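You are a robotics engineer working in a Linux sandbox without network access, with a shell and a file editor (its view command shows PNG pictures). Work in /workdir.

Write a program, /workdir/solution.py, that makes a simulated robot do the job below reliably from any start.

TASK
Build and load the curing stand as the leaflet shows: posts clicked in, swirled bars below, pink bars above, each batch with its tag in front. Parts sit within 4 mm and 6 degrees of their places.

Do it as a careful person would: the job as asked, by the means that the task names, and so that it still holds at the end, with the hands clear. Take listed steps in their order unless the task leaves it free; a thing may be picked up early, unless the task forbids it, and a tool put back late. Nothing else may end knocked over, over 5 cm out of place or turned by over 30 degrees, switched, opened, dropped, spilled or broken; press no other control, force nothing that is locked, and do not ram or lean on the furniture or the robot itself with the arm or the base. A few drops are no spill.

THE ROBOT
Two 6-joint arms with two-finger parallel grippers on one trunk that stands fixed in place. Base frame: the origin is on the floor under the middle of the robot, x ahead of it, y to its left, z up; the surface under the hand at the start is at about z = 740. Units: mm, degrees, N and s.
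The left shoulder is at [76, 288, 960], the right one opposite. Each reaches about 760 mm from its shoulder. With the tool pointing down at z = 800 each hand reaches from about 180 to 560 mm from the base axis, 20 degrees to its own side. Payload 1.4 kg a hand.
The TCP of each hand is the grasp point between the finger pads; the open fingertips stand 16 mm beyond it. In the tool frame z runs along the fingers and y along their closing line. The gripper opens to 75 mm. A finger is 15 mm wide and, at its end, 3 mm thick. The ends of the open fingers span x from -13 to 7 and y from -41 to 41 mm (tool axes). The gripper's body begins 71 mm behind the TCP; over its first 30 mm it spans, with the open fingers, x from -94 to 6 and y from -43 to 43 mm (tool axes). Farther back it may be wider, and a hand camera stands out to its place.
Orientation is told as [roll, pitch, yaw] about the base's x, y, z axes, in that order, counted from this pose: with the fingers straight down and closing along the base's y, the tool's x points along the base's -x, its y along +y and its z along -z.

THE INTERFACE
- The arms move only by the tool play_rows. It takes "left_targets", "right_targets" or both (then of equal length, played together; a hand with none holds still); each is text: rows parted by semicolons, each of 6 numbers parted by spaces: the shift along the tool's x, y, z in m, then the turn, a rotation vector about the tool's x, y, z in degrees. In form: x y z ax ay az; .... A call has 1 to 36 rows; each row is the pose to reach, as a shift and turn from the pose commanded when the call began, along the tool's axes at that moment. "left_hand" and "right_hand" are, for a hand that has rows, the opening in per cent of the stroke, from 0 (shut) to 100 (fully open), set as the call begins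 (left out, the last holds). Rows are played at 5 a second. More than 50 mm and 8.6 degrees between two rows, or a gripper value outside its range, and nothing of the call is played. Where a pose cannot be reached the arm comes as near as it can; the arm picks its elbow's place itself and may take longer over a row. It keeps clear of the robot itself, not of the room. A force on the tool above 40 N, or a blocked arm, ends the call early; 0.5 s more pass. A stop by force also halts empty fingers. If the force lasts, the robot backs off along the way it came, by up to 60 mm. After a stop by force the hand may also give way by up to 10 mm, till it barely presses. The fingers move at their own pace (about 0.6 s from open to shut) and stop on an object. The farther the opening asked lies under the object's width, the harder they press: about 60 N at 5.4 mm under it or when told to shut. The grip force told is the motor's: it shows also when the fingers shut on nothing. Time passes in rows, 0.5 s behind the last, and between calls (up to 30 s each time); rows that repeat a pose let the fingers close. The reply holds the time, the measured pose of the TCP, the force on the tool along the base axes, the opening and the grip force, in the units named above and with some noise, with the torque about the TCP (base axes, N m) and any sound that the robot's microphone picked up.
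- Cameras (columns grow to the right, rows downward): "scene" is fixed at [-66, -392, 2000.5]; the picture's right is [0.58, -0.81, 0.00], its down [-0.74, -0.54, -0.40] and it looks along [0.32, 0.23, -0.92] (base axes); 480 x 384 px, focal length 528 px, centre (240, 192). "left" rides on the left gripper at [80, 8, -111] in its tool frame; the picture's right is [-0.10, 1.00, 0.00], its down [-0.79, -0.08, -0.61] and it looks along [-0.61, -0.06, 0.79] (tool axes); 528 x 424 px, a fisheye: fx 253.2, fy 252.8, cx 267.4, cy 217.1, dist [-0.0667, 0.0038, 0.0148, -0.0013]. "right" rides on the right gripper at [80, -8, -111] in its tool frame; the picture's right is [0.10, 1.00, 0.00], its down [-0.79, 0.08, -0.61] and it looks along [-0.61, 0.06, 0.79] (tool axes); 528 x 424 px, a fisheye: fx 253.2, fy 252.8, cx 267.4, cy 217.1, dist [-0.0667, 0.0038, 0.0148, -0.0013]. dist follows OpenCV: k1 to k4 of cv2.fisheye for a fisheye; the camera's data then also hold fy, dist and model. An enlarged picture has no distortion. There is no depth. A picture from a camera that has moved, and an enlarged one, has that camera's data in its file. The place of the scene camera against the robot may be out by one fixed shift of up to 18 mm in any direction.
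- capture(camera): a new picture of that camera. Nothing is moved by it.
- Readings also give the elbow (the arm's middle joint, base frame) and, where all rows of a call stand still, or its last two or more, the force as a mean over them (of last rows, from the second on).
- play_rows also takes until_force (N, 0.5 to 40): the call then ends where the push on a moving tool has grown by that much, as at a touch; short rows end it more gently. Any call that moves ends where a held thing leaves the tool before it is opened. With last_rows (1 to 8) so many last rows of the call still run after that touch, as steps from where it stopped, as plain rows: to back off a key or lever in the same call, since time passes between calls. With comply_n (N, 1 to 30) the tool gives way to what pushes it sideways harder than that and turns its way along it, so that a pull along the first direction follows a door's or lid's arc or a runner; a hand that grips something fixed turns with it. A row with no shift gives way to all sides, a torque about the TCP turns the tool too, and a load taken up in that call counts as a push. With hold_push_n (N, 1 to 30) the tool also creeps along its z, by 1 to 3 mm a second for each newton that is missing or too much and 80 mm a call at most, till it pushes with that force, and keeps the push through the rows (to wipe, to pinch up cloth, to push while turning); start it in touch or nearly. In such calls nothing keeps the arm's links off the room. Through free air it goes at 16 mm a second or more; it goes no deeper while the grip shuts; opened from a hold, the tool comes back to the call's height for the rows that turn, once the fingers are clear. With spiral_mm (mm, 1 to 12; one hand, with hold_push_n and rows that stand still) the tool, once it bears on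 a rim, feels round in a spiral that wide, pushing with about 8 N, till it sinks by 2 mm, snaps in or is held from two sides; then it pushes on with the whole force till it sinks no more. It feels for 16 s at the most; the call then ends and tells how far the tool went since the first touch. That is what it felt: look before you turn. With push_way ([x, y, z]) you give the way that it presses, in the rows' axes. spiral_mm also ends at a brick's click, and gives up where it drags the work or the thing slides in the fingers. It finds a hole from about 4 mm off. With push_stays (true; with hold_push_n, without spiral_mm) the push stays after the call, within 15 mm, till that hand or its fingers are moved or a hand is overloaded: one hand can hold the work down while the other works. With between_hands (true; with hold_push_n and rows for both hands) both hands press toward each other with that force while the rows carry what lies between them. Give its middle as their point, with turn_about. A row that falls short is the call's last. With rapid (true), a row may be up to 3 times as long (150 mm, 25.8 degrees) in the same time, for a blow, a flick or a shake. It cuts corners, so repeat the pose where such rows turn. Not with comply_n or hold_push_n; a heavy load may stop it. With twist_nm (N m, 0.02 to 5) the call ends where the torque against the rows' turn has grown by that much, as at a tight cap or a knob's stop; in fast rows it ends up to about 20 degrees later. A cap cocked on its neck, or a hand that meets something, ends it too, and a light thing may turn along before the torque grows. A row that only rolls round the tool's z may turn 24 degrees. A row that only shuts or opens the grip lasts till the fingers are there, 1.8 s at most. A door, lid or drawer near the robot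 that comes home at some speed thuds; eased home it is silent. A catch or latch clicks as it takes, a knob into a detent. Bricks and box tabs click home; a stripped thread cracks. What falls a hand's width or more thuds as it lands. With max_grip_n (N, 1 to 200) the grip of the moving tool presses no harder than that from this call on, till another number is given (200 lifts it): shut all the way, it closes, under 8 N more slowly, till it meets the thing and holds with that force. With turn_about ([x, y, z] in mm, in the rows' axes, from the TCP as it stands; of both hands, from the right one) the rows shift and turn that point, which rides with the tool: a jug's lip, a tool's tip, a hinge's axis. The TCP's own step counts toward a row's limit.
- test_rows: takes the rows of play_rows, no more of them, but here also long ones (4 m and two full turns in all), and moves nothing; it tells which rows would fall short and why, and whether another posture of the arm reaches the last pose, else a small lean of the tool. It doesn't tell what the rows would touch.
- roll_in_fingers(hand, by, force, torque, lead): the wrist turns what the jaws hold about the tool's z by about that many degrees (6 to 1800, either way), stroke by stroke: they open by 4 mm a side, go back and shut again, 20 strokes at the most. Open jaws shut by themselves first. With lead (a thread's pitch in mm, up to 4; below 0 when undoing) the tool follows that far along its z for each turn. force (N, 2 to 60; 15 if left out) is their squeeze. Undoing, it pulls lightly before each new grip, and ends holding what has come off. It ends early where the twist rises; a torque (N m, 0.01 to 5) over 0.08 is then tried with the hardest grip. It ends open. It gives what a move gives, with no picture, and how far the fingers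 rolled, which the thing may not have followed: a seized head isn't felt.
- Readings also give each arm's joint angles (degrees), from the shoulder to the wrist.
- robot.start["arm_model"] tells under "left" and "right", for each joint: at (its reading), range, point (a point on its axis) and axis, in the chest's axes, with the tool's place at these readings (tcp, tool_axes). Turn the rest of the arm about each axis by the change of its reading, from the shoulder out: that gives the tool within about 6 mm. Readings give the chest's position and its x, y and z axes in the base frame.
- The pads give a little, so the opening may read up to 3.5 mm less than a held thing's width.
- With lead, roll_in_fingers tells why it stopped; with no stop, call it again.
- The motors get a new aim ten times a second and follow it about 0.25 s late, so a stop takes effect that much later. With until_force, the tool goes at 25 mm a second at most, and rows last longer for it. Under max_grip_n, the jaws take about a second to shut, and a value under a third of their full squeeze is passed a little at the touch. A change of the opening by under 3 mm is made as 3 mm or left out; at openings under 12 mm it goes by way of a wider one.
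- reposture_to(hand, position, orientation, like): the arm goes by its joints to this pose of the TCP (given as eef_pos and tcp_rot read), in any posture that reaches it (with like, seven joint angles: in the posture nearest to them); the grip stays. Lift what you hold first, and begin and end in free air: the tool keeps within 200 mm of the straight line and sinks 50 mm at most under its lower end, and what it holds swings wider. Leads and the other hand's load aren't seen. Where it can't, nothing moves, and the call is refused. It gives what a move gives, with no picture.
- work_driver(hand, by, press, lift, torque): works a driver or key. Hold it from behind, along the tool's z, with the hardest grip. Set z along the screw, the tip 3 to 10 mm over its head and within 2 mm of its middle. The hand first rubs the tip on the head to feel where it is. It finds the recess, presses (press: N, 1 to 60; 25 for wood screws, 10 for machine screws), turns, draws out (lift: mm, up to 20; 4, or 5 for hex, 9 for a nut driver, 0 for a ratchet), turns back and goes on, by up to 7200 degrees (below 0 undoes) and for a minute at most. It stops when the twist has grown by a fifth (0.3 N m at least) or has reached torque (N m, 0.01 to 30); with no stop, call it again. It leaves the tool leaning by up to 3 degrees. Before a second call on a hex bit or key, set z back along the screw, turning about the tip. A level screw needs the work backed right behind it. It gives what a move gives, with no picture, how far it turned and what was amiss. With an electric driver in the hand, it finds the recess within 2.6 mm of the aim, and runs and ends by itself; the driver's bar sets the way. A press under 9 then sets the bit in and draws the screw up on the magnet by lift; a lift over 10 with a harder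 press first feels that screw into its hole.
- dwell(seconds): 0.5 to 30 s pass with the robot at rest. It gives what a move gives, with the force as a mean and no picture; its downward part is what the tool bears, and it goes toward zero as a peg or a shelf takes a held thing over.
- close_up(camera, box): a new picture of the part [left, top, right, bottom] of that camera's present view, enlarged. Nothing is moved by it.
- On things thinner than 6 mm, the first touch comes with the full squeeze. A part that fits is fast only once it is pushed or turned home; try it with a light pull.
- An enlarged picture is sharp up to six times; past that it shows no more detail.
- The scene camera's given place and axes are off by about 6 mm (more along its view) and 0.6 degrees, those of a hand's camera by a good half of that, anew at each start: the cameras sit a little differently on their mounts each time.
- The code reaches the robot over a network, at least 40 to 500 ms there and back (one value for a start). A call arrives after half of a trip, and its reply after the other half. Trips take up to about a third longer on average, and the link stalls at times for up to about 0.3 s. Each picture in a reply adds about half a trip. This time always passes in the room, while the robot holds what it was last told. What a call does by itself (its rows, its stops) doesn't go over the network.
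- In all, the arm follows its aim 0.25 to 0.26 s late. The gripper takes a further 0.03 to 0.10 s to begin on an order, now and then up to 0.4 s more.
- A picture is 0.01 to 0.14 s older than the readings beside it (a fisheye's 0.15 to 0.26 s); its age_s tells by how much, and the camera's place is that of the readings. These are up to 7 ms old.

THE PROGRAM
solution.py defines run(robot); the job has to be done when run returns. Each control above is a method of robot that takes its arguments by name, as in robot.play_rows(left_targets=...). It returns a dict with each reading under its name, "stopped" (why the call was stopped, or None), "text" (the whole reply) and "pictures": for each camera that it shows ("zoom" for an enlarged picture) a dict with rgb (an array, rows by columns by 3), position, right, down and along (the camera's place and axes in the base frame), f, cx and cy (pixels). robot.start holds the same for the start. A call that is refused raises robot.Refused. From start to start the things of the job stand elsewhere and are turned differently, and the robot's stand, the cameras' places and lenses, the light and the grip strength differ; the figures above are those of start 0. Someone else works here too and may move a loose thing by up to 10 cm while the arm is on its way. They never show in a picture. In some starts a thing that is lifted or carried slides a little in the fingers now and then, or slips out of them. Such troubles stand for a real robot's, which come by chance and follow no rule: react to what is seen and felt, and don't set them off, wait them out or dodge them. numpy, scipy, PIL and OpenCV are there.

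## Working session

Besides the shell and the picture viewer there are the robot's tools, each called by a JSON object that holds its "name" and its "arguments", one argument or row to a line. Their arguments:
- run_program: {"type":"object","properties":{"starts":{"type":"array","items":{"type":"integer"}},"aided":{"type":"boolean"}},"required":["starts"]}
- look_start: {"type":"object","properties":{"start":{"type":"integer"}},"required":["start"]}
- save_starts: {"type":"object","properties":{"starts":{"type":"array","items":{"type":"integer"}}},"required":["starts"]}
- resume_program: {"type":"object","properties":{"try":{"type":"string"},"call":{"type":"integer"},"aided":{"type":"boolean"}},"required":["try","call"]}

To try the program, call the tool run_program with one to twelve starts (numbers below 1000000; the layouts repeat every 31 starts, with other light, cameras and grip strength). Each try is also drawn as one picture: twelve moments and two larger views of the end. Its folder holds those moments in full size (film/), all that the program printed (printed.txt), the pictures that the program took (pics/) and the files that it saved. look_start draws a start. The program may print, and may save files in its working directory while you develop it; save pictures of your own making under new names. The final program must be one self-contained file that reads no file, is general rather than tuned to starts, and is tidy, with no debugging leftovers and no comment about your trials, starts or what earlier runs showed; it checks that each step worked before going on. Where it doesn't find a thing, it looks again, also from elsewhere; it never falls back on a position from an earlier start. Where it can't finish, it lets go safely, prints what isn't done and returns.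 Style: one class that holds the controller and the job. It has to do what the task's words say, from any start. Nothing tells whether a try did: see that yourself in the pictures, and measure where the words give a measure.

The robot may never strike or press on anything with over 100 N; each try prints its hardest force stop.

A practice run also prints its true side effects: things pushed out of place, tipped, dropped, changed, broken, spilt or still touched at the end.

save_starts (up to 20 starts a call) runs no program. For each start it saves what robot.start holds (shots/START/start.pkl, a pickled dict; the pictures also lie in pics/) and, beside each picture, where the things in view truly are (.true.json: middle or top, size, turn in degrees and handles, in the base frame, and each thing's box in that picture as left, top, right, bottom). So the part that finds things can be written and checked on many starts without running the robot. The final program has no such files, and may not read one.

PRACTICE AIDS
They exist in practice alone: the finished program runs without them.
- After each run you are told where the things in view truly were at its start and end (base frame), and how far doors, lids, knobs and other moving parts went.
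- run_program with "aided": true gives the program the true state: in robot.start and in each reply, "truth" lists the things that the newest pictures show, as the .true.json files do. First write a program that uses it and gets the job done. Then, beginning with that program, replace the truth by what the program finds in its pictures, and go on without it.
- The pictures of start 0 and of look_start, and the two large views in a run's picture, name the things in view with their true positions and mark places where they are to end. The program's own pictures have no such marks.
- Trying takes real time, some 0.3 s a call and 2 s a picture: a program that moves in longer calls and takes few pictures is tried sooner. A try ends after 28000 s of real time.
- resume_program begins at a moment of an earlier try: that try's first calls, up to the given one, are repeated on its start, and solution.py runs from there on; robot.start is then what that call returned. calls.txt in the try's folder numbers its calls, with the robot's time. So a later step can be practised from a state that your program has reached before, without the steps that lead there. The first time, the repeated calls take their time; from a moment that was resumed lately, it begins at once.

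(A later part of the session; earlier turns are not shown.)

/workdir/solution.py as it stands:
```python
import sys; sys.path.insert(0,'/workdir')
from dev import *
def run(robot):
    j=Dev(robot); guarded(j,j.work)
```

{"name": "run_program", "arguments": {
  "starts": [201]
}}

```text
start 201: the program ran to its end; ended at 5200 s after 4501 calls; force stops 1, the hardest at 40 N; side effects: none; picture: runs/066_start201/film.png
truly, at the start (base frame, mm): bottom slatted shelf middle [465.0, -70.0, 748.0], turned -90.0 degrees; green-ended shelf middle [290.0, -80.0, 748.0], turned -87.0 degrees; swirled soap bar middle [250.0, 159.0, 770.0], turned -80.0 degrees; swirled soap bar middle [324.0, 173.0, 770.0], turned -91.0 degrees; swirled soap bar middle [384.0, 195.0, 770.0], turned -71.0 degrees; swirled soap bar middle [449.0, 178.0, 770.0], turned -90.0 degrees; swirled soap bar middle [496.0, 163.0, 770.0], turned -87.0 degrees; swirled soap bar middle [582.0, 179.0, 770.0], turned -99.0 degrees; batch tag middle [598.0, 71.0, 764.0], turned -95.0 degrees; rose clay soap bar middle [245.0, -365.0, 770.0], turned -76.0 degrees; rose clay soap bar middle [317.0, -366.0, 770.0], turned -93.0 degrees; rose clay soap bar middle [389.0, -329.0, 770.0], turned -91.0 degrees; rose clay soap bar middle [437.0, -311.0, 770.0], turned -89.0 degrees; rose clay soap bar middle [506.0, -364.0, 770.0], turned -102.0 degrees; rose clay soap bar middle [598.0, -344.0, 770.0], turned -87.0 degrees; batch tag middle [576.0, -198.0, 764.0], turned -95.0 degrees
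truly, at the end (base frame, mm): bottom slatted shelf middle [466.0, -70.0, 748.0], turned -90.0 degrees; green-ended shelf middle [467.0, -69.0, 851.0], turned -90.0 degrees; swirled soap bar middle [476.0, -190.0, 778.0], turned -180.0 degrees; swirled soap bar middle [475.0, -142.0, 778.0], turned -180.0 degrees; swirled soap bar middle [475.0, -95.0, 778.0], turned -180.0 degrees; swirled soap bar middle [473.0, -46.0, 778.0], turned -179.0 degrees; swirled soap bar middle [474.0, 2.0, 778.0], turned 0.0 degrees; swirled soap bar middle [474.0, 49.0, 778.0], turned 0.0 degrees; batch tag middle [410.0, -70.0, 763.0], turned -90.0 degrees; rose clay soap bar middle [475.0, 52.0, 880.0], turned 1.0 degrees; rose clay soap bar middle [474.0, 4.0, 880.0], turned 1.0 degrees; rose clay soap bar middle [478.0, -43.0, 880.0], turned -180.0 degrees; rose clay soap bar middle [478.0, -93.0, 880.0], turned 1.0 degrees; rose clay soap bar middle [477.0, -140.0, 880.0], turned -179.0 degrees; rose clay soap bar middle [475.0, -189.0, 880.0], turned 0.0 degrees; batch tag middle [311.0, 169.0, 741.0], turned -83.0 degrees
Stopped because the rose tag does not go in. Not in place: rose tag (1).
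```

```bash
cd /workdir; L=runs/066_start201/log.txt; grep -n "CHECKPOINT\|TROUBLE\|STOP\|SHORT" $L | cut -d: -f2 | cut -c1-110 | head -44 | awk '{printf "%s | ",$0}'; echo; awk '/plan swirl tag/,/ miss /' $L | grep -v pulse | cut -c1-185 | head -30
```

```text
25 65 CHECKPOINT swirled_bar | 28 79 CHECKPOINT swirled_bar | 58 122 CHECKPOINT swirled_bar | 85 167 CHECKPOINT swirled_bar | 120 222 CHECKPOINT swirled_bar | 125 241 CHECKPOINT swirled_bar | 155 297 CHECKPOINT swirled_bar | 187 356 CHECKPOINT swirled_bar | 208 396 CHECKPOINT swirl_tag | 243 441 STOP stopped in row 14 (left hand) | 246 449 SHORT 3 ['n | 269 476 TROUBLE the swirl tag is not where it was | 269 476 CHECKPOINT trouble | 271 482 CHECKPOINT swirl_tag | 274 489 CHECKPOINT swirl_tag | 461 692 TROUBLE the bottom shelf is not where it was | 461 692 CHECKPOINT trouble | 511 751 CHECKPOINT rose_tag | 545 814 CHECKPOINT post | 578 886 STOP None ['heard | 582 893 CHECKPOINT post | 626 966 STOP None ['heard | 630 973 CHECKPOINT post | 670 1039 STOP stopped in row 5 (right hand) | 673 1044 CHECKPOINT post | 704 1099 STOP None ['heard | 708 1107 CHECKPOINT green_shelf | 750 1168 CHECKPOINT pink_bar | 781 1222 CHECKPOINT pink_bar | 809 1273 CHECKPOINT pink_bar | 830 1316 CHECKPOINT pink_bar | 854 1362 CHECKPOINT pink_bar | 923 1458 CHECKPOINT pink_bar | 947 1504 CHECKPOINT rose_tag | 1533 2148 TROUBLE the rose tag does not go in | 1533 2148 CHECKPOINT trouble | 1793 2398 TROUBLE the rose tag does not go in | 1793 2398 CHECKPOINT trouble | 2280 2917 TROUBLE the rose tag does not go in | 2280 2917 CHECKPOINT trouble | 2590 3230 TROUBLE the rose tag does not go in | 2590 3230 CHECKPOINT trouble | 2864 3496 TROUBLE the rose tag does not go in | 2864 3496 CHECKPOINT trouble | 
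208 396 plan swirl tag 19 left turn 0 0 tilt 30.00 lean -3 at [0.00 0.00 13.0] open 58 spare 2 [3.3 2.24] J3 33.47
208 396 CHECKPOINT swirl_tag
209 400 glide left [9.7 -3.7 13.8 -1.25 -1.93 -0.08] q [-22.5 71.0 33.5 51.7 4.6 16.4] [-0.18 -0.64 3.9 -0.85 0.45 0.09] [1.00 1.00 -1.00 -1.00 -1.00 -1.00]
210 400 look left [611.9 42.7 828.8] jump [0.69 0.42 0.52 0.01 0.12 0.06] 
212 402 look left [602.7 44.9 822.5] jump [-7.2 0.81 -1.96 -0.10 0.37 -0.46] b1.00 r0.99
212 402 follow swirl tag 19 [-2.01 0.35 -0.29 -0.27 -2.00 0.56] 0.96
223 416 trim left 3.3z* 6.2x* 2.8z* 4.6z* 2.1x* 1.6z* 5.4x* 1.7z* 1.6z* 1.5z* 1.6x* 0.5x [-0.74 -0.65 -0.82 0.12 0.28 -0.09] st [0.24 -0.18 -0.13 0.08 -0.19 -0.05]
224 416 look left [603.2 43.3 813.7] jump [2.11 0.16 1.41 0.02 -0.24 -0.03] b1.00 r1.00
224 416 follow swirl tag 19 [-0.19 -0.24 0.16 0.10 0.57 -0.43] 0.85
224 416 poise [-1.59 0.40 -0.34 -0.22 -2.52 0.92]
227 420 trim left 1.9x* 1.8x* 1.8x* 0.9x [-1.36 -0.60 -1.45 -0.51 -1.50 0.03] st [0.26 -0.40 -0.40 -0.10 -0.14 -0.01]
228 420 look left [603.2 41.5 813.0] jump [-1.10 -0.12 -0.32 -0.04 -0.08 -0.02] b1.00 r0.99
228 420 follow swirl tag 19 [-0.03 -0.27 0.08 0.06 0.39 -0.21] 0.96
228 420 poise [-2.66 0.10 -0.76 -0.61 -1.38 -0.08]
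239 435 trim left 2.8x* 5.0x* 6.3x* 3.4z* 2.3z* 2.2x* 4.2x* 1.4x* 3.1x* 3.5x* 2.7x* 1.0y [-0.28 1.46 2.27 -0.64 -1.70 0.07] st [0.23 -0.30 -0.10 -0.30 -0.09 -0.01]
240 435 look left [607.0 41.9 817.1] jump [0.45 -0.22 0.06 0.02 0.00 0.01] 
242 437 look left [588.5 50.2 811.2] jump [-16.3 7.1 -3.4 0.03 -0.16 0.04] b1.00 r0.99
242 437 follow swirl tag 19 [-2.00 0.36 -0.25 -0.19 -1.46 0.31] 0.96
242 437 poise [-15.1 8.4 -2.04 -0.17 0.59 -0.39]
243 441 STOP stopped in row 14 (left hand): the force on the tool passed its limit at 40 N (the readings are from after the stop); the commanded pose is now the measured one [] 57.70
243 441 glide left [-0.68 -0.49 10.0 -0.22 -0.56 0.01] q [-22.5 74.5 33.7 46.9 4.6 16.3] [0.06 2.24 -2.37 0.83 -0.00 -0.04] [0.00 1.00 1.00 -1.00 0.00 0.00]
243 441 BLOCKED [-15.7 7.8 10.1 -0.44 0.03 -0.38]
244 447 glide left [-18.3 8.3 -4.2 0.15 0.40 0.06] q [-23.1 80.8 13.8 60.2 5.5 16.9] [-0.04 5.6 -11.7 5.6 -0.04 -0.09] [-1.00 -1.00 -1.00 1.00 1.00 1.00]
246 449 SHORT 3 ['n: row 1 (row 1: the arm is stretched; short by 5.0 mm and 0.0 degrees)']
266 474 trim left 12.2x* 8.1x* 18.9x* 12.3x* 7.4x* 5.8x* 5.0z* 3.5x* 4.9x* 5.8x* 4.3x* 6.3x* 10.4x* 3.1x* 4.9x* 3.9x* 4.2z* 11.1x* 1.7x* 4.3z* [-11.2 5.7 -13.4 0.00 -0.39 -0.08] st [0.2
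267 474 look left [595.2 42.9 801.1] jump [2.99 -1.35 0.57 0.02 0.02 0.01] 
269 476 look left [606.2 37.8 823.3] jump [3.9 -1.75 0.74 0.03 0.03 0.01] 
269 476 follow swirl tag 19 [-4.7 0.46 -0.30 -0.49 -2.61 1.96] 0.56
269 476 follow swirl tag 19 [-4.8 0.19 -0.30 -0.62 -2.99 3.3] 0.56
269 476 TROUBLE the swirl tag is not where it was
```

```bash
cd /workdir && ls && wc -l parts/*.py && cp final_065.py solution.py && cat parts/f_job.py
```

```text
__pycache__
an1.py
an2.py
an3.py
arr.py
build.sh
calls.py
chk.py
core.py
core_run031.py
core_run033.py
core_run039.py
core_run042.py
crop.py
ctl0.py
desc.py
dev.py
dry.py
dry.sh
dry2.py
dry3.py
dry4.py
dry5.py
dryck.py
ds.py
e14.py
e15.py
e16.py
e17.py
e18.py
e19.py
e20.py
e21.py
e22.py
e23.py
e24.py
e25.py
e26.py
e27.py
e28.py
e29.py
e30.py
e31.py
e32.py
e33.py
e34.py
e35.py
e36.py
e37.py
e37b.py
e38.py
e39.py
e40.py
ed.py
exp1.py
exp2.py
exp3.py
exp4.py
fb.py
final.py
final_057.py
final_065.py
fo.py
fo2.py
front.py
ft.py
gc.py
gs.py
kin.py
ld.py
leans.py
lg.sh
lib0.py
ln.py
log.txt
log6.pkl
mkfinal.py
mkres.sh
mkx.py
mont.py
off.py
parts
parts_bak1
parts_bak10
parts_bak11
parts_bak12
parts_bak13
parts_bak14
parts_bak2
parts_bak3
parts_bak4
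parts_bak5
parts_bak6
parts_bak7
parts_bak8
parts_bak9
pics
pk.py
posts_only.py
probe.py
pulses.pkl
rows.py
runs
seen.py
shots
sl.py
sm.sh
solution.py
st.py
start0
stress.py
sups.py
sv.pkl
t1.py
t10.py
t11.py
t12.py
t13.py
t136.py
t139.py
t14.py
t2.py
t20.py
t21.py
t22.py
t23.py
t25.py
t3.py
t4.py
t48.py
t48b.py
t5.py
t6.py
t7.py
t79.py
t79b.py
t8.py
t9.py
tas.py
tc2.py
tc3.py
tc4.py
tcal.py
tflat.py
tfoot.py
tfz.py
tg.py
tg2.py
tg3.py
thold.py
tp2.py
tp3.py
tpost.py
tsight.py
tsp.py
tsp2.py
tsp3.py
tsup.py
tsv.py
tsv2.py
ttag.py
ttr.py
tturn.py
tturn2.py
tturn3.py
tyaw.py
v
v1.py
v10.py
v11.py
v2.py
v3.py
v4.py
v5.py
v6.py
v7.py
v8.py
v9.py
vis0.py
w1.py
w2.py
w3.py
whole.py
z1.py
zc.py
   133 parts/a_geometry.py
   360 parts/b_models.py
   477 parts/c_seeing.py
   256 parts/d_moving.py
   177 parts/e_job.py
   620 parts/f_job.py
  2023 total
    # ------------------------------------------------------------ planning a transfer

    def grasps(self, part, goal, awkward):
        """Ways to hold a part, the likeliest first; awkward ones (1 or 2) are off its middle, by the fingertips or steep.

        Each gives the hand, the part's turn at the pick and at the goal (it looks the same either way),
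        the tool's pose in the part's frame, and how far the tool leans sideways at the pick."""
        def grasp(tilt, shift=(0, 0, 0), yaw=0):
            R = tool_turn(yaw, tilt)
            return pose(np.array([0, 0, part.style.height]) + shift - R @ PAD, R)

        def bearing(hand, T):
            return np.degrees(np.arctan2(*(T[:3, 3] - shoulder(hand))[1::-1])) - heading(T)

        hands = sorted(SIDE, key=lambda hand: -SIDE[hand] * (part.T[1, 3] + goal[1, 3]))
        if part.kind == 'post':
            swings = (0, 25, -25, 50, -50)
            return [(hand, bearing(hand, part.T) + a, bearing(hand, goal) + b, grasp(tilt), 0)
                    for tilt, hand, b, a in product((43, 50) if awkward else (15, 22, 29, 36), hands, swings, swings)]
        if part.style is SHELF_STYLE:
            way = np.sign(part.T[0, 0])
            return [(hand, 0, 0, grasp(tilt, (0, 48 * way * SIDE[hand] if awkward else 0, 0), 90 - 90 * way), 0)
                    for tilt, hand in product((10, 5, 15, 0, 20, -5, -12, -20), hands)]
        if part.style is FACE_STYLE:
            return [(hand, 0, 0, grasp(tilt, (0, -15, 0), 90), -lean) for lean, tilt, hand in
                    product((15, 18) if awkward else (0, 3, 6, 9, 12), (35, 40, 10, 0) if awkward == 2 else (25, 20, 30), hands)]
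        if 'tag' in part.kind:
            return [(hand, 0, 0, grasp(tilt), lean) for lean, tilt, hand in
                    product((3, -3, 9, -9) if awkward else (0, 6, -6), (20, 25, 15, 30, 32.5, 35, 40), hands)]
        if awkward == 2 and part.base is not self.table:
            return []
        if awkward < 2 and abs(goal[2, 0]) > 0.5:       # a fallen bar is held near the end that is to come up
            end = goal[2, 0] * (BOXES[part.kind][0, 1, 0] - 20)
            return [(hand, flip, 0, grasp(tilt, (end, 0, 0)), lean) for lean, tilt, hand, flip in
                    product((7, -7, 12, -12) if awkward else (0,), (45, 50, 40) if end < 0 else (-30, -35, -25), hands, (0, 180))]
        higher = 9 if awkward and part.style is not FLAT_STYLE else 0
        shifts, tilts = [(x, 0, higher) for x in (0, -20, 20, -31, 31)[:1 + 2 * awkward]], (10, 20, 0, 28, -10, 35)
        if awkward == 2:
            hands.sort(key=lambda hand: -SIDE[hand] * part.T[1, 3])
            return [(hand, flip, 0, grasp(tilt, shift), lean) for hand, lean, shift, tilt, flip in
                    product(hands, (17, -17, 21, -21), shifts, tilts, (0, 180))]
        return [(hand, flip, 0, grasp(tilt, shift), lean) for lean, shift, tilt, hand, flip in
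                product((0, 7, -7, 14, -14), shifts, tilts, hands, (0, 180))]

    def in_reach(self, plan, spare):
        """Whether the arm reaches both ends of a plan with that much to spare."""
        pick, place, entry = self.ends(plan)
        return all(self.reaches(plan.hand, tool, margin + spare) for tool, margin in (
            (pick, 2), (place, 4), (entry, 3), (raised(pick, plan.part.style.clear), -1), (raised(entry, 15), 1)))

    def ends(self, plan):
        """The tool's poses at the pick, at the seat and at the seat's mouth; a brushing grasp only draws its bar out."""
        if plan.brushing:
            return (plan.part.T @ plan.taking,) * 3
        return (plan.part.T @ plan.taking, plan.base.T @ plan.seat @ plan.grasp,
                plan.base.T @ self.mouth(plan.part.kind, plan.seat) @ plan.grasp)

    @staticmethod
    def leeway(plan, opening):
        """How far fingers so wide open stay from the part as they pass it, and from its neighbours."""
        points, itself = hand_points(opening), solids([(plan.part.T, BOXES[plan.part.kind])])
        tools = [raised(plan.part.T @ plan.taking, z) for z in (0, 10, 20)]
        return (min(gap(apply(T, points[points[:, 2] > 12] if plan.brushing else points), itself) for T in tools),
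                gap(apply(tools[0], points[points[:, 2] > -55]), plan.others))

    def fits(self, plan, spare):
        """Whether the hand has room at both ends of a plan, with that much to spare."""
        style = plan.part.style
        openings, berth = (plan.opening, style.width + 8, style.width), max(spare - style.room, 0)
        rooms = (self.clearance(plan.hand, raised(T, z), hand_points(opening), plan.others, berth)
                 for T, opening in zip(self.ends(plan), openings) for z in (0, 15, 30))
        return (self.leeway(plan, plan.opening)[0] >= min(2.2 + spare / 3, 3.8, style.room)
                and all(room >= min(spare, style.room) for room in rooms))

    def in_sight(self, plan):
        """Whether the camera will see a tag that it has to stand up."""
        eye, T = (self.ends(plan)[1] @ self.mount[plan.hand])[:3, 3], plan.base.T @ plan.seat
        return all(gap(np.linspace(apply(T, (0, y, -10)), eye, 30), plan.others) > plan.spare + 2 for y in (-20, 20))

    def feasible(self, plan):
        """Whether a plan can be carried out; it is given the opening that leaves the fingers most leeway."""
        part, ends = plan.part, self.ends(plan)[:2]
        if (any(joint_margin(joints(plan.hand, T)) < -12 for T in ends)
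                or any(np.allclose(plan.taking, T) for T in part.failed) or not self.in_reach(plan, plan.spare)
                or part.style is FACE_STYLE and not self.in_sight(plan)):
            return False
        for plan.opening in sorted(np.minimum(part.style.width + OPENINGS, 75), key=lambda wide: -min(self.leeway(plan, wide))):
            if self.fits(plan, plan.spare):
                start, goal = (raised(T, part.style.depth + 10) for T in ends)
                carried = self.loaded_hand(part, inv(plan.grasp))
                return plan.brushing or self.route(plan.hand, start, goal, carried, plan.others) is not None
        return False

    def plan(self, parts, base, *seats, demands=DEMANDS):
        """A way to bring one of the parts to one of the seats on the base, with room to spare if there is any; else None."""
        for (spare, awkward), part, seat in product(demands, parts, seats):
            others, brushing = self.obstacles(part), awkward == 2 and 'bar' in part.kind
            for hand, turn, end_turn, grasp, lean in self.grasps(part, base.T @ seat, awkward):
                pivot = apply(grasp, PAD) - (0, 0, 14 * brushing)
                leaning = nudged(pose(pivot), np.r_[0, 0, 0, lean * np.cross(grasp[:3, 1], [0, 0, 1])]) @ pose(-pivot)
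                plan = Bag(hand=hand, part=part, base=base, seat=seat @ pose(R=rz(end_turn)), turn=pose(R=rz(turn)), grasp=grasp,
                           taking=pose(R=rz(turn)) @ leaning @ grasp, spare=spare, others=others, brushing=brushing)
                if self.feasible(plan):
                    self.note('plan', part.kind, part.number, hand, 'turn', turn, end_turn, 'tilt', np.degrees(np.arcsin(grasp[:3, 2] @ np.cross(grasp[:3, 1], [0, 0, 1]))), 'lean', lean, 'at', pivot, 'open', plan.opening, 'spare', spare, self.leeway(plan, plan.opening), 'J3', self.posture(hand, raised(self.ends(plan)[0], part.style.clear))[2])
                    return plan
        return None

    # ------------------------------------------------------------ taking and setting parts

    def follow(self, view, part):
        """Refits a part that stands where it was last seen; False if it is not there."""
        if part.number < len(self.marks):
            return view.support.get(part.kind, 0) > 0.7
        fits, view.tool = [], self.true_pose(view.hand)
        for wide in (1, 3):
            T, support = self.fit([view], part, part.T, part.style.spread * wide)
            self.note('follow', part.kind, part.number, offset(part.T, T), support)
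            fits.append((support - 0.02 * (wide - 1), T))
            if support > 0.8:
                break
        support, T = max(fits, key=lambda fit: fit[0])
        if support <= PROOF[plain(part.kind)]:
            return False
        if part.base is self.rack:      # its seat there is known, so the fit serves this view alone
            part.T = T
        else:
            self.set_at(part, part.base, T)
        return True

    def approach(self, plan):
        """Looks at the part from just above it; False if the plan no longer suits what is seen."""
        hand, part, style = plan.hand, plan.part, plan.part.style
        self.travel(hand, raised(part.T @ plan.taking, style.clear), plan.opening)
        view = self.look(hand)
        if not self.follow(view, part):
            part.failed.append(plan.taking)
            raise Trouble('the %s is not where it was' % part.kind, part)
        for other in self.parts:
            if (other is not part and other.T is not None and other.base is self.table
                    and np.linalg.norm(offset(other.T, part.T)[:3]) < 90):
                self.follow(view, other)
        plan.others = self.obstacles(part)
        astray, spare = offset(view.tool, raised(part.T @ plan.taking, style.clear))[:3], 0.6 * min(plan.spare, 5)
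        return np.linalg.norm(astray) < 12 and self.in_reach(plan, spare) and self.fits(plan, spare)

    def check_grip(self, view, part, hanging):
        """Refits the held part: as a rule it has hardly moved; else it has turned or, if it hangs free, slid down."""
        play, start, best = part.style.play, view.tool @ part.grip, 0.5
        wide = np.maximum(3 * play, (4, 0, 0, 0, 6, 0))
        for slide, spread, enough in ((0, play, 1), (6, play, 0.88), (12, play, 0.88), (0, wide, 0.6), (10, wide, 0.6)):
            if best < enough and (hanging or not slide):
                T, support = self.fit([view], part, raised(start, -slide), spread, apply(view.tool, PAD))
                if support > best + 0.07:
                    self.note('grip', part.kind, offset(start, T), support)
                    part.grip, best = inv(view.tool) @ T, support

    def sight(self, view, part, base, hanging=False):
        """Measures the held part and its base in one view; gives the base's pose as the tool's readings would have it."""
        view.tool = self.true_pose(part.hand)
        self.check_grip(view, part, hanging)
        under = self.fit([view], base, base.T, (1.5, 1.5, 2, 0.3, 0.3, 0.3))[0]
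        if part.style.narrow:
            close, start, pad = self.enlarged(view, self.foot(part)), view.tool @ part.grip, apply(view.tool, PAD)
            T, support = self.fit([close], part, start, part.style.fine, pad)
            for shift in part.style.mixups if support < 0.8 else ():
                loose = np.maximum(part.style.fine, (1.5, 0, 1.5, 0, 1.5, 0) if part.kind == 'post' else (0, 0, 0, 0, 3, 0))
                other, share = self.fit([close], part, start @ pose(shift), loose, pad)
                T, support = (other, share) if share > support + 0.12 else (T, support)
            under = self.fit([close], base, under, (0.3, 0.3, 0.03, 0.01, 0.01, 0.02))[0]
            self.note('close', offset(view.tool @ part.grip, T), offset(base.T, under)[:3], support)
            self.zoomed(close, part, T, base, under)
            part.grip = inv(view.tool) @ T
        return under

    def zoomed(self, *a):
        pass

    def foot(self, part):
        return apply(self.true_pose(part.hand) @ part.grip, (0, 0, -part.style.foot))

    def poise(self, plan, shift):
        """Brings the fingers over the part; where they have little leeway, a look shows whether they have come there."""
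        hand, part = plan.hand, plan.part
        for _ in range(3):
            before = self.reading(hand)
            self.trim(hand, shift @ part.T @ plan.taking, 1.5 * GRASP_SLACK)
            if min(self.leeway(plan, plan.opening)) > 7.5 or np.linalg.norm(offset(before, self.reading(hand))[:2]) < 0.5:
                return
            if not self.follow(self.look(hand), part):
                raise Trouble('the %s is not where it was' % part.kind, part)
            self.note('poise', offset(shift @ part.T @ plan.taking, self.true_pose(hand)))

    def take(self, plan):
        hand, part, style, aside = plan.hand, plan.part, plan.part.style, np.zeros(3)

        def pick(height=0.0):
            return raised(part.T @ plan.taking, height)

        for _ in range(3):
            self.poise(plan, pose(aside + (0, 0, style.clear)))
            self.glide(hand, [raised(self.true_pose(hand), pick()[2, 3] - self.true_pose(hand)[2, 3])], 15)
            miss, across = offset(pick(), self.true_pose(hand)), unit(pick()[:3, 1] * [1, 1, 0])
            if miss[2] < 9:
                break
            self.note('BLOCKED', miss)
            aside = across * np.clip((aside - 0.6 * miss[:3]) @ across, -3, 3)
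            self.glide(hand, [pose(aside) @ pick(style.clear)], 15)
        else:
            part.failed.append(plan.taking)
            raise Trouble('the fingers do not pass the %s' % part.kind, part)
        self.trim(hand, pick(), GRASP_SLACK, pulses=5)
        self.note('at grasp', offset(pick(), self.true_pose(hand)))
        step = offset(inv(plan.taking) @ plan.turn, inv(self.true_pose(hand)) @ part.T @ plan.turn) * [1, 0, 1, 0, 1, 0]
< truncated lines 408-534 >
... np.r_[np.linspace(force, more, 4)[1:], more, more])
            force, clicked = more, 'snap' in self.reply['text']
            self.note('press', force, self.miss(post, place), self.reply[hand + '_wrist_force'], clicked)
            if clicked or not pressed:
                break
        if pressed:
            self.press(hand, self.angles(hand), np.linspace(force, 0, 6)[1:])
        return clicked

    def put(self, part, base, seat):
        """Lands the held part lightly on its seat, time and again and ever farther from the middle, until it goes in."""
        hand, style, mouth = part.hand, part.style, self.mouth(part.kind, seat)
        self.travel(hand, raised(self.hover(part, base.T @ mouth), 6))
        outward = unit((seat[:3, 3] - apply(inv(base.T), shoulder(hand)))[:2])
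        for x, y, yaw in SEARCH * style.stride + np.r_[style.ahead * outward, 0]:
            self.line_up(part, base, nudged(mouth, np.array([x, y, 0, 0, 0, yaw])), style.slack)
            if part.kind == 'post':
                if self.feel_in(part, base.T @ seat) and self.click_home(part, base.T @ seat):
                    return
            elif self.land(part, base, mouth) and self.lower(part, base, seat):
                return
            height = self.miss(part, base.T @ mouth)[2]
            if height < -4 or part.kind == 'post':
                self.glide(hand, [raised(self.true_pose(hand), HOVER + 4 - height)], 10)
            else:
                self.swing(hand, max(HOVER + 2 - height, 5))
        raise Trouble('the %s does not go in' % part.kind)

    def stand(self, tag, seat):
        """Sets a tag down between the barely open fingers, and rights it with them till it is seen to stand by itself."""
        hand = tag.hand
        self.travel(hand, raised(self.table.T @ seat, 16) @ inv(tag.grip))
        for height in (8, 1.5):
            self.look(hand)
            self.trim(hand, raised(self.table.T @ seat, height) @ inv(tag.grip), np.array([4, 4, 1.5, 0.7, 0.7, 3]), pulses=6)
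        self.note('stand', self.miss(tag, self.table.T @ seat), self.reply[hand + '_wrist_force'])
        for _ in range(6):
            self.set_fingers(hand, CAGE)
            self.play(hand, [self.aim[hand]] * 3)
            view = self.capture(hand)
            close = self.enlarged(view, self.foot(tag))
            T, support = self.fit([close], tag, view.tool @ tag.grip, (1, 1, 1.5, 0.5, 2, 0.5), self.foot(tag))
            self.note('cage', self.opening(hand), offset(view.tool @ tag.grip, T), np.degrees(T[2, 0]), support)
            if support > 0.7 and abs(T[2, 0]) < np.radians(1.3):
                return
            self.set_fingers(hand, 0)
        raise Trouble('the %s does not stand' % tag.kind)

    def set_down(self, part, seat):
        """Sets a bar or a shelf down on a level place."""
        hand = part.hand
        self.travel(hand, raised(self.table.T @ seat, 20) @ inv(part.grip))
        self.check_grip(self.look(hand), part, True)
        self.trim(hand, raised(self.table.T @ seat, 10) @ inv(part.grip), np.array([5, 5, 3, 1.5, 1.5, 3]), pulses=6)
        self.glide(hand, [raised(self.table.T @ seat, -4) @ inv(part.grip)], 6)
        self.note('set down', self.miss(part, self.table.T @ seat), self.reply[hand + '_wrist_force'])

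    def lower(self, part, base, seat):
        """Lowers a part that has entered its seat and says whether it has reached the bottom."""
        hand = part.hand
        for beyond in (2, 7):
            self.glide(hand, [raised(base.T @ seat, -beyond) @ inv(part.grip)], 6)
            self.note('down', self.miss(part, base.T @ seat), self.reply[hand + '_wrist_force'])
            if self.miss(part, base.T @ seat)[2] < 1.5:
                break
        miss = self.miss(part, self.sight(self.capture(hand), part, base) @ seat)
        self.note('seen', miss)
        return self.sits(part.kind, miss)

    @staticmethod
    def sits(kind, miss):
        """Whether a part that misses its seat by so much is down in it at every corner."""
        rise = miss[2] + np.radians(np.abs(miss[3:5])) @ BOXES[kind][:, 1, 1::-1].max(0)
        limit = 3.5 if kind == 'green shelf' else 5.5       # smaller parts sink the rest of the way by themselves
        return -limit < miss[2] and rise < limit and np.linalg.norm(miss[:2]) < 4 and np.abs(miss[3:]).max() < 5

    def let_go(self, part, base, seat):
        """Opens the fingers, draws back and sees whether the part sits in its place."""
        hand, style = part.hand, part.style
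        if base is self.table:
            T, across = inv(base.T) @ self.true_pose(hand) @ part.grip, 90
            if abs(seat[2, 0]) > 0.5:
                posture, across = ('tall ', 0) if style is FLAT_STYLE else ('', 90)
                self.rename(part, posture + plain(part.kind))
            seat = pose((*T[:2, 3], seat[2, 3]), rz(heading(T @ pose(R=rz(90))) - across))
        part.hand = part.stripes = None
        self.set_in(part, base, seat)
        self.set_fingers(hand, style.width + (22 if base is self.table else 9))
        if style is SHELF_STYLE:
            self.doubt(part, 5 * LYING, afresh=True)
        self.doubt(self.bottom, LYING)
        self.glide(hand, [raised(self.true_pose(hand), style.clear)], 12)
        view = self.look(hand)
        if part.kind != 'post':
            self.check_seat(view, part)
        part.done = base is not self.table

    def check_seat(self, view, part):
        """Raises Trouble unless the part is seen in its seat; another pose has to fit clearly better to be believed."""
        fits = [self.fit([view], part, part.T, spread) for spread in ((1, 1, 0.5, 0.5, 1, 1), (2, 2, 4, 4, 4, 3))]
        T, support = max(fits, key=lambda fit: fit[1] + 0.2 * self.sits(part.kind, offset(part.T, fit[0])))
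        self.note('result', part.kind, offset(part.T, T), support)
        if support < PROOF[plain(part.kind)] - 0.1:
            raise Trouble('the %s is not seen in its place' % part.kind, part)
        if not self.sits(part.kind, offset(part.T, T)):
            self.set_at(part, part.base, T)
            raise Trouble('the %s sits badly' % part.kind)

    def transfer(self, planner):
        """Carries out what the planner proposes, asking it anew where a close look shows things otherwise."""
        if not self.held(self.task.hand):
            for _ in range(5):
                plan = planner()
                if plan is None:
                    raise Trouble('no arm reaches')
                self.task = plan
                self.checkpoint(plan.part.kind.replace(' ', '_'))
                if self.approach(plan):
                    break
            self.take(plan)
        part, base, seat = self.task.part, self.task.base, self.task.seat
        if base is not self.table:
            self.put(part, base, seat)
        elif 'tag' in part.kind:
            self.stand(part, seat)
        else:
            self.set_down(part, seat)
        self.let_go(part, base, seat)

    # ------------------------------------------------------------ the leaflet's steps

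    def next_bar(self, shelf, kind):
        """Fills the pockets from the far end; a pocket beyond the first arm's reach is served by way of a nearer one.

        A fallen bar is cleared off a shelf at once; on the table it waits till there is most room."""
        seats, bars = [pose((0, y, POCKET_FLOOR + BAR[2])) for y in POCKETS], self.of_kind(kind)
        fallen = sorted(self.of_kind('tall ' + kind) + self.of_kind('flat ' + kind), key=lambda bar: bar.base is self.table)
        if fallen and fallen[0].base is not self.table:
            return self.righting(fallen[0])
        loose = sorted((bar for bar in bars if not bar.done), key=lambda bar: (bar.base is not shelf, bar.T[0, 3]))
        filled = {np.abs(POCKETS - bar.seat[1, 3]).argmin(): bar for bar in bars if bar.done}
        side = 1 if kind == BATCH['left'] else -1
        empty = sorted((k for k in range(6) if k not in filled), key=lambda k: side * k)
        passing = [bar for k, bar in filled.items() if side * k > side * empty[0]]
        plan = self.plan(passing + loose, shelf, seats[empty[0]])
        for k in empty[1:]:
            plan = plan or self.plan(loose, shelf, seats[k])
        for bar in fallen:
            plan = plan or self.righting(bar)
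        return plan

    def righting(self, bar):
        """A plan to turn a fallen bar over its end onto a free spot, or else to take it there as it lies.

        A flat bar comes to stand tall, a tall one as it should."""
        spots, others = lattice((250, -330, TABLE), (450, 330, TABLE), 50) + (0, self.bottom.T[1, 3], 0), self.neighbours(bar)
        spots = sorted(spots, key=lambda p: 0.03 * np.linalg.norm(p - bar.T[:3, 3]) - gap(p[None], others, 120.0))
        chosen = [spots[0]]
        for p in spots[:20]:
            if len(chosen) < 3 and np.linalg.norm(chosen - p, axis=1).min() > 90:
                chosen.append(p)
        back, (long, _, high) = inv(self.table.T), BOXES[bar.kind][0, 1]
        turned = [back @ pose(p + (0, 0, long), rz(yaw) @ ry(pitch))
                  for p, pitch, yaw in product(chosen, (90, -90), range(-120, 121, 30))]
        return (self.plan([bar], self.table, *turned, demands=DEMANDS[:5])
                or self.plan([bar], self.table, *(back @ pose(p + (0, 0, high)) for p in chosen)))

    def face_front(self, shelf, other):
        """Turns a shelf round whose holder is at the back; as no wrist turns that far, it is taken anew on the other shelf."""
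        home, points = inv(self.table.T) @ shelf.T @ pose((-17, 0, 0), rz(180)), skin((-74, -170, 8), (57, 170, 17), 12)

        def planner():
            places = [pose(other.T[:3, 3] + (x, 0, SHELF_TOP), rz(sign * turn))
                      for turn, x, sign in product(range(15, 36, 5), (0, 20, -20, 32, -32, 42, -42), (1, -1))]
            free = [T for T in places if gap(apply(T, points), self.obstacles(shelf)) > 6 and gap(apply(T, points), ROBOT) > 9]
            return self.plan([shelf], self.table, home) or self.plan([shelf], self.table, *(inv(self.table.T) @ T for T in free))

        self.fill(shelf.kind, planner, lambda part: part.T[0, 0] > 0 and part.T[2, 3] < TABLE + 8 and part.hand is None)

    def next_post(self):
        posts = self.of_kind('post')
        x, y = HOLES[sum(post.done for post in posts)]
        loose = sorted((post for post in posts if not post.done), key=lambda post: (post.base is self.rack, -y * post.T[1, 3]))
        return self.plan(loose, self.bottom, pose((x, y, SHELF_TOP)))

    def aside(self, tag):
        """A plan to stand a tag on the table: where the swirled bars were, or else beyond the pink ones."""
        def spots(xs, ys, yaws):
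            return [pose((x, self.bottom.T[1, 3] + y, TABLE + TAG[2]), rz(yaw)) for y, x, yaw in product(ys, xs, yaws)]

        def roominess(T):
            return gap(apply(T, lattice((-25, -35, 0), (25, 35, 30), 10)), self.obstacles(tag), 40.0)

        rows = [spots((x,), range(-380, -345, 5), (-90,)) for x in (*range(355, 500, 20), 335, 315, 295)]
        beyond = sorted((max(row, key=roominess) for row in rows), key=roominess, reverse=True)
        return self.plan([tag], self.table, *(inv(self.table.T) @ T for T in spots((325,), (245,), (0,)) + beyond[:7]))

    def fill(self, kind, planner, finished=lambda part: part.done):
        """Transfers parts till all of a kind are finished; after a mishap it looks and begins the transfer anew."""
        troubles = 0
        for _ in range(30):
            if all(finished(part) for part in self.parts if plain(part.kind) == kind):
                return
            try:
                self.transfer(planner)
            except Trouble as trouble:
                self.note('TROUBLE', trouble)
                self.checkpoint('trouble')
                troubles += 1
                if troubles > 8:
                    raise
                self.recover(trouble.missing)
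        raise Trouble('the work on the %ss makes no headway' % kind)

    def recover(self, missing):
        """Draws the working hand up, and looks for what has gone missing."""
        hand, tool = self.task.hand, self.true_pose(self.task.hand)
        for rise in 45, 30, 15:
            if tool[2, 3] + rise < 960 and self.reaches(hand, raised(tool, rise), 0):
                self.glide(hand, [raised(tool, rise)], 12)
                break
        if missing is None:
            self.look(hand)
        elif missing.number < len(self.marks):
            self.refind_mark(missing, hand)
        else:
            self.refind_part(missing, hand)

    def give_up(self):
        """Sets what is held down where it came from, and takes the hands away."""
        hand, part = self.task.hand, self.held(self.task.hand)
        if part:
            with suppress(Trouble):
                self.travel(hand, raised(self.task.source, part.style.depth + 10))
                self.glide(hand, [self.task.source], 8)
            part.hand = None
            self.set_fingers(hand, part.style.width + 12)
            self.glide(hand, [raised(self.true_pose(hand), part.style.clear)], 12)
        self.rest()

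    def rest(self):
        for hand in SIDE:
            self.travel(hand, REST[hand])

    def checkpoint(self, name):
        pass

    def build(self):
        bottom, green, slot = self.bottom, self.green, pose((SLOT_X, 0, SLOT_FLOOR + TAG[2]))
        swirl_tag, rose_tag = self.of_kind('swirl tag'), self.of_kind('rose tag')
        self.face_front(bottom, green)
        self.face_front(green, bottom)
        self.fill('swirled bar', lambda: self.next_bar(bottom, 'swirled bar'))
        self.fill('swirl tag', lambda: self.plan(swirl_tag, bottom, slot))
        # The built stand bars the way to the rack, so the rose tag waits on the table for its turn.
        rose_tag[0].style = FACE_STYLE
        self.fill('rose tag', lambda: self.aside(rose_tag[0]), lambda tag: tag.base is self.table)
        rose_tag[0].style = TAG_STYLE
        self.fill('post', self.next_post)
        self.fill('green shelf', lambda: self.plan([green], bottom, pose((0, 0, SHELF_TOP + POST_BODY))))
        self.fill('pink bar', lambda: self.next_bar(green, 'pink bar'))
        self.fill('rose tag', lambda: self.plan(rose_tag, green, slot))
        self.rest()

    def work(self):
        try:
            self.survey()
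            self.build()
        except (Trouble, self.robot.Refused) as trouble:
            self.note('GIVEUP', trouble)
            undone = Counter(PARTS) - Counter(part.kind for part in self.parts if part.done)
            listed = ', '.join('%s (%d)' % item for item in undone.items()) or 'nothing'
            print('Stopped because %s. Not in place: %s.' % (trouble, listed))
            with suppress(Trouble, self.robot.Refused):
                self.give_up()
        else:
            print('The stand is built and loaded.')


def run(robot):
    Job(robot).work()
```

```bash
cd /workdir && sed -n 203,336p parts/f_job.py
```

```text
            if miss[2] < 9:
                break
            self.note('BLOCKED', miss)
            aside = across * np.clip((aside - 0.6 * miss[:3]) @ across, -3, 3)
            self.glide(hand, [pose(aside) @ pick(style.clear)], 15)
        else:
            part.failed.append(plan.taking)
            raise Trouble('the fingers do not pass the %s' % part.kind, part)
        self.trim(hand, pick(), GRASP_SLACK, pulses=5)
        self.note('at grasp', offset(pick(), self.true_pose(hand)))
        step = offset(inv(plan.taking) @ plan.turn, inv(self.true_pose(hand)) @ part.T @ plan.turn) * [1, 0, 1, 0, 1, 0]
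        self.set_fingers(hand, 0, style.force)
        self.note('closed', self.opening(hand), self.reply[hand + '_grip_force'])
        excess = self.opening(hand) - style.width
        if plan.brushing or not -0.5 * style.width < excess < (1 if 'bar' in part.kind else 2):
            if 'bar' in part.kind and part.base is self.table and -4 < excess < 8:
                self.draw_out(plan)
            part.failed.append(plan.taking)
            self.set_fingers(hand, plan.opening)
            self.glide(hand, [pick(style.clear)], 15)
            raise Trouble('the fingers have no good hold of the %s' % part.kind, part)
        plan.source, from_table, part.origin = pick(), part.base is self.table, (part.base, part.seat)
        part.hand, part.grip, part.base, part.done = hand, nudged(inv(plan.grasp), step), None, False
        if part.kind == 'swirled bar':
            view = self.look(hand)
            if from_table:
                self.find_foot(view, part)
            self.learn_stripes(view, part)
        overhang = TRUNK_FRONT + 3 - min(apply(part.T, skin(*box, 100))[:, 0].min() for box in BOXES[part.kind])
        ahead, rises = (overhang + 5, (8, style.depth + 10)) if overhang > 0 else (0, (style.depth + 10,))
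        self.glide(hand, [pose((ahead, 0, rise)) @ plan.source for rise in rises], 8)       # clear of the trunk's edge first

    def draw_out(self, plan):
        """Shifts a bar that leaning fingers pinch askew away from the trunk and its neighbours, to be taken squarely there."""
        hand, bar, start = plan.hand, plan.part, self.true_pose(plan.hand)
        carried, others = np.r_[self.loaded_hand(bar, inv(start) @ bar.T), hand_points(plan.opening)], self.neighbours(bar)

        def leeway(step):
            return gap(apply(pose(step + (0, 0, 8)) @ start, carried), plan.others)

        def room(step):
            place = bar.T[:3, 3] + step
            return gap(place[None], others, 120.0) + 3 * min(place[0] - TRUNK_FRONT, 90)

        steps = [rz(way) @ (far, 0, 0) for far, way in product((30, 22, 15, 10), range(0, 360, 30))]
        least = min(4, leeway(np.zeros(3)))
        free = [s for s in steps if min(leeway(s), leeway(s / 2)) >= least and self.reaches(hand, pose(s) @ start, 1)]
        step = max(free, key=room, default=np.zeros(3))
        self.glide(hand, [pose(share * step + (0, 0, z)) @ start for share, z in ((0, 3), (1, 3), (1, 0))], 8)
        self.set_at(bar, self.table, pose(step) @ bar.T)
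        self.note('drawn', step, self.opening(hand))

    def hover(self, part, mouth):
        """The tool's pose from which the shoulder alone would swing the held part down to a pose."""
        return self.swung(part.hand, mouth @ inv(part.grip), HOVER)

    @staticmethod
    def mouth(kind, seat):
        """Where a part enters its seat; a post leans, so that the hole's rim guides the edge of its peg."""
        style = STYLES[kind]
        if kind == 'post':
            return seat @ pose((-POST_SHORT, 0, 0), ry(POST_LEAN)) @ pose((0, 0, style.foot))
        return raised(seat, style.depth)

    def line_up(self, part, base, mouth, slack):
        """Steers the held part, by sight, over the mouth of its seat."""
        hand = part.hand
        for k in range(6):
            view = self.look(hand)
            if view.support.get(base.kind, 0) < 0.5:
                raise Trouble('the %s is not where it was' % base.kind, base)
            hover = self.hover(part, self.sight(view, part, base, True) @ mouth)
            tip = apply(part.grip, (0, 0, -part.style.foot))
            miss = self.misses(hand, self.read_pose(hand, hover), tip, True)[0]
            self.note('miss', miss)
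            if k and (np.abs(miss) < 1.3 * slack).all():
                return
            if np.linalg.norm(miss * [1, 1, 0.5, 2, 2, 2]) > 12:
                self.travel(hand, raised(hover, 6))
            else:
                self.trim(hand, hover, slack, tip, True)

    def miss(self, part, T):
        """How far the held part is from a pose by the readings."""
        return offset(T, self.true_pose(part.hand) @ part.grip)

    def land(self, part, base, mouth):
        """Swings the lined-up part down and says whether it has entered.

        Resting on the rim it is at a known height, which shows how far its distance from the camera was misjudged."""
        hand, before = part.hand, np.inf
        for _ in range(3):
            self.swing(hand, min(-7 - self.miss(part, base.T @ mouth)[2], -5))
            view = self.capture(hand)
            under = self.sight(view, part, base)
            miss = self.miss(part, under @ mouth)
            flex = miss[2] - self.miss(part, base.T @ mouth)[2]
            self.note('in', self.miss(part, base.T @ mouth), 'seen', miss, self.reply[hand + '_wrist_force'])
            if miss[2] < -3:
                return np.abs(miss[3:5]).max() < 5 and np.abs(miss[:2]).max() < (3 if part.style.narrow else 6)
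            if flex > (0.8 if part.style.narrow else 1.6) or before - 0.7 < miss[2] < 4:
                ray = self.foot(part) - (view.tool @ view.mount)[:3, 3]
                if part.style.narrow and miss[2] < 7:
                    part.grip = inv(view.tool) @ pose(-ray * miss[2] / ray[2]) @ view.tool @ part.grip
                break
            before = miss[2]
        return False

    def feel_in(self, post, place):
        """Lands the leaning post, slides it on till its peg catches in the hole and rights it; says whether it has sunk in."""
        hand = post.hand
        for _ in range(3):
            height = self.foot(post)[2] - place[2, 3]
            if height < 0.3:
                break
            self.swing(hand, -4 - height)
        q, start, ahead = self.angles(hand), self.foot(post), place[:3, 0]
        way = unit(ahead @ self.misses(hand, self.reading(hand), apply(post.grip, (0, 0, -PEG_DOWN)), False)[1][:3, 3:5])
        leads = [friction(q) * np.r_[0, 1, 0, way + 1.2 * rock * way[::-1] * [1, -1], 0] for rock in (0, 1, 1, -1, -1, 0)]
        for force in (1.0, 1.5, 2.0, 2.5, 3.0):
            self.play(hand, [self.aim_for(hand, q, lead, force * ahead - [0, 0, 3]) for lead in leads])
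            self.note('slid', force, apply(inv(place), start), (self.foot(post) - start) @ place[:3, :3])
            if (self.foot(post) - start) @ ahead > 2.5:
                break
        upright = pose(self.foot(post) + [0, 0, PEG_DOWN - 3], place[:3, :3])
        self.glide(hand, [upright @ inv(post.grip)], 2.5, push=0.5 * ahead - [0, 0, 5])
        miss = self.miss(post, self.sight(self.capture(hand), post, self.bottom) @ inv(self.bottom.T) @ place)
        self.note('in', self.miss(post, place), 'seen', miss, self.reply[hand + '_wrist_force'])
        return miss[2] < PEG_DOWN - 4 and np.linalg.norm(miss[:2]) < 5

    def click_home(self, post, place):
        """Presses a post that stands in its hole, ever harder, till it clicks."""
        hand = post.hand
        self.glide(hand, [place @ inv(post.grip)], 6)
```

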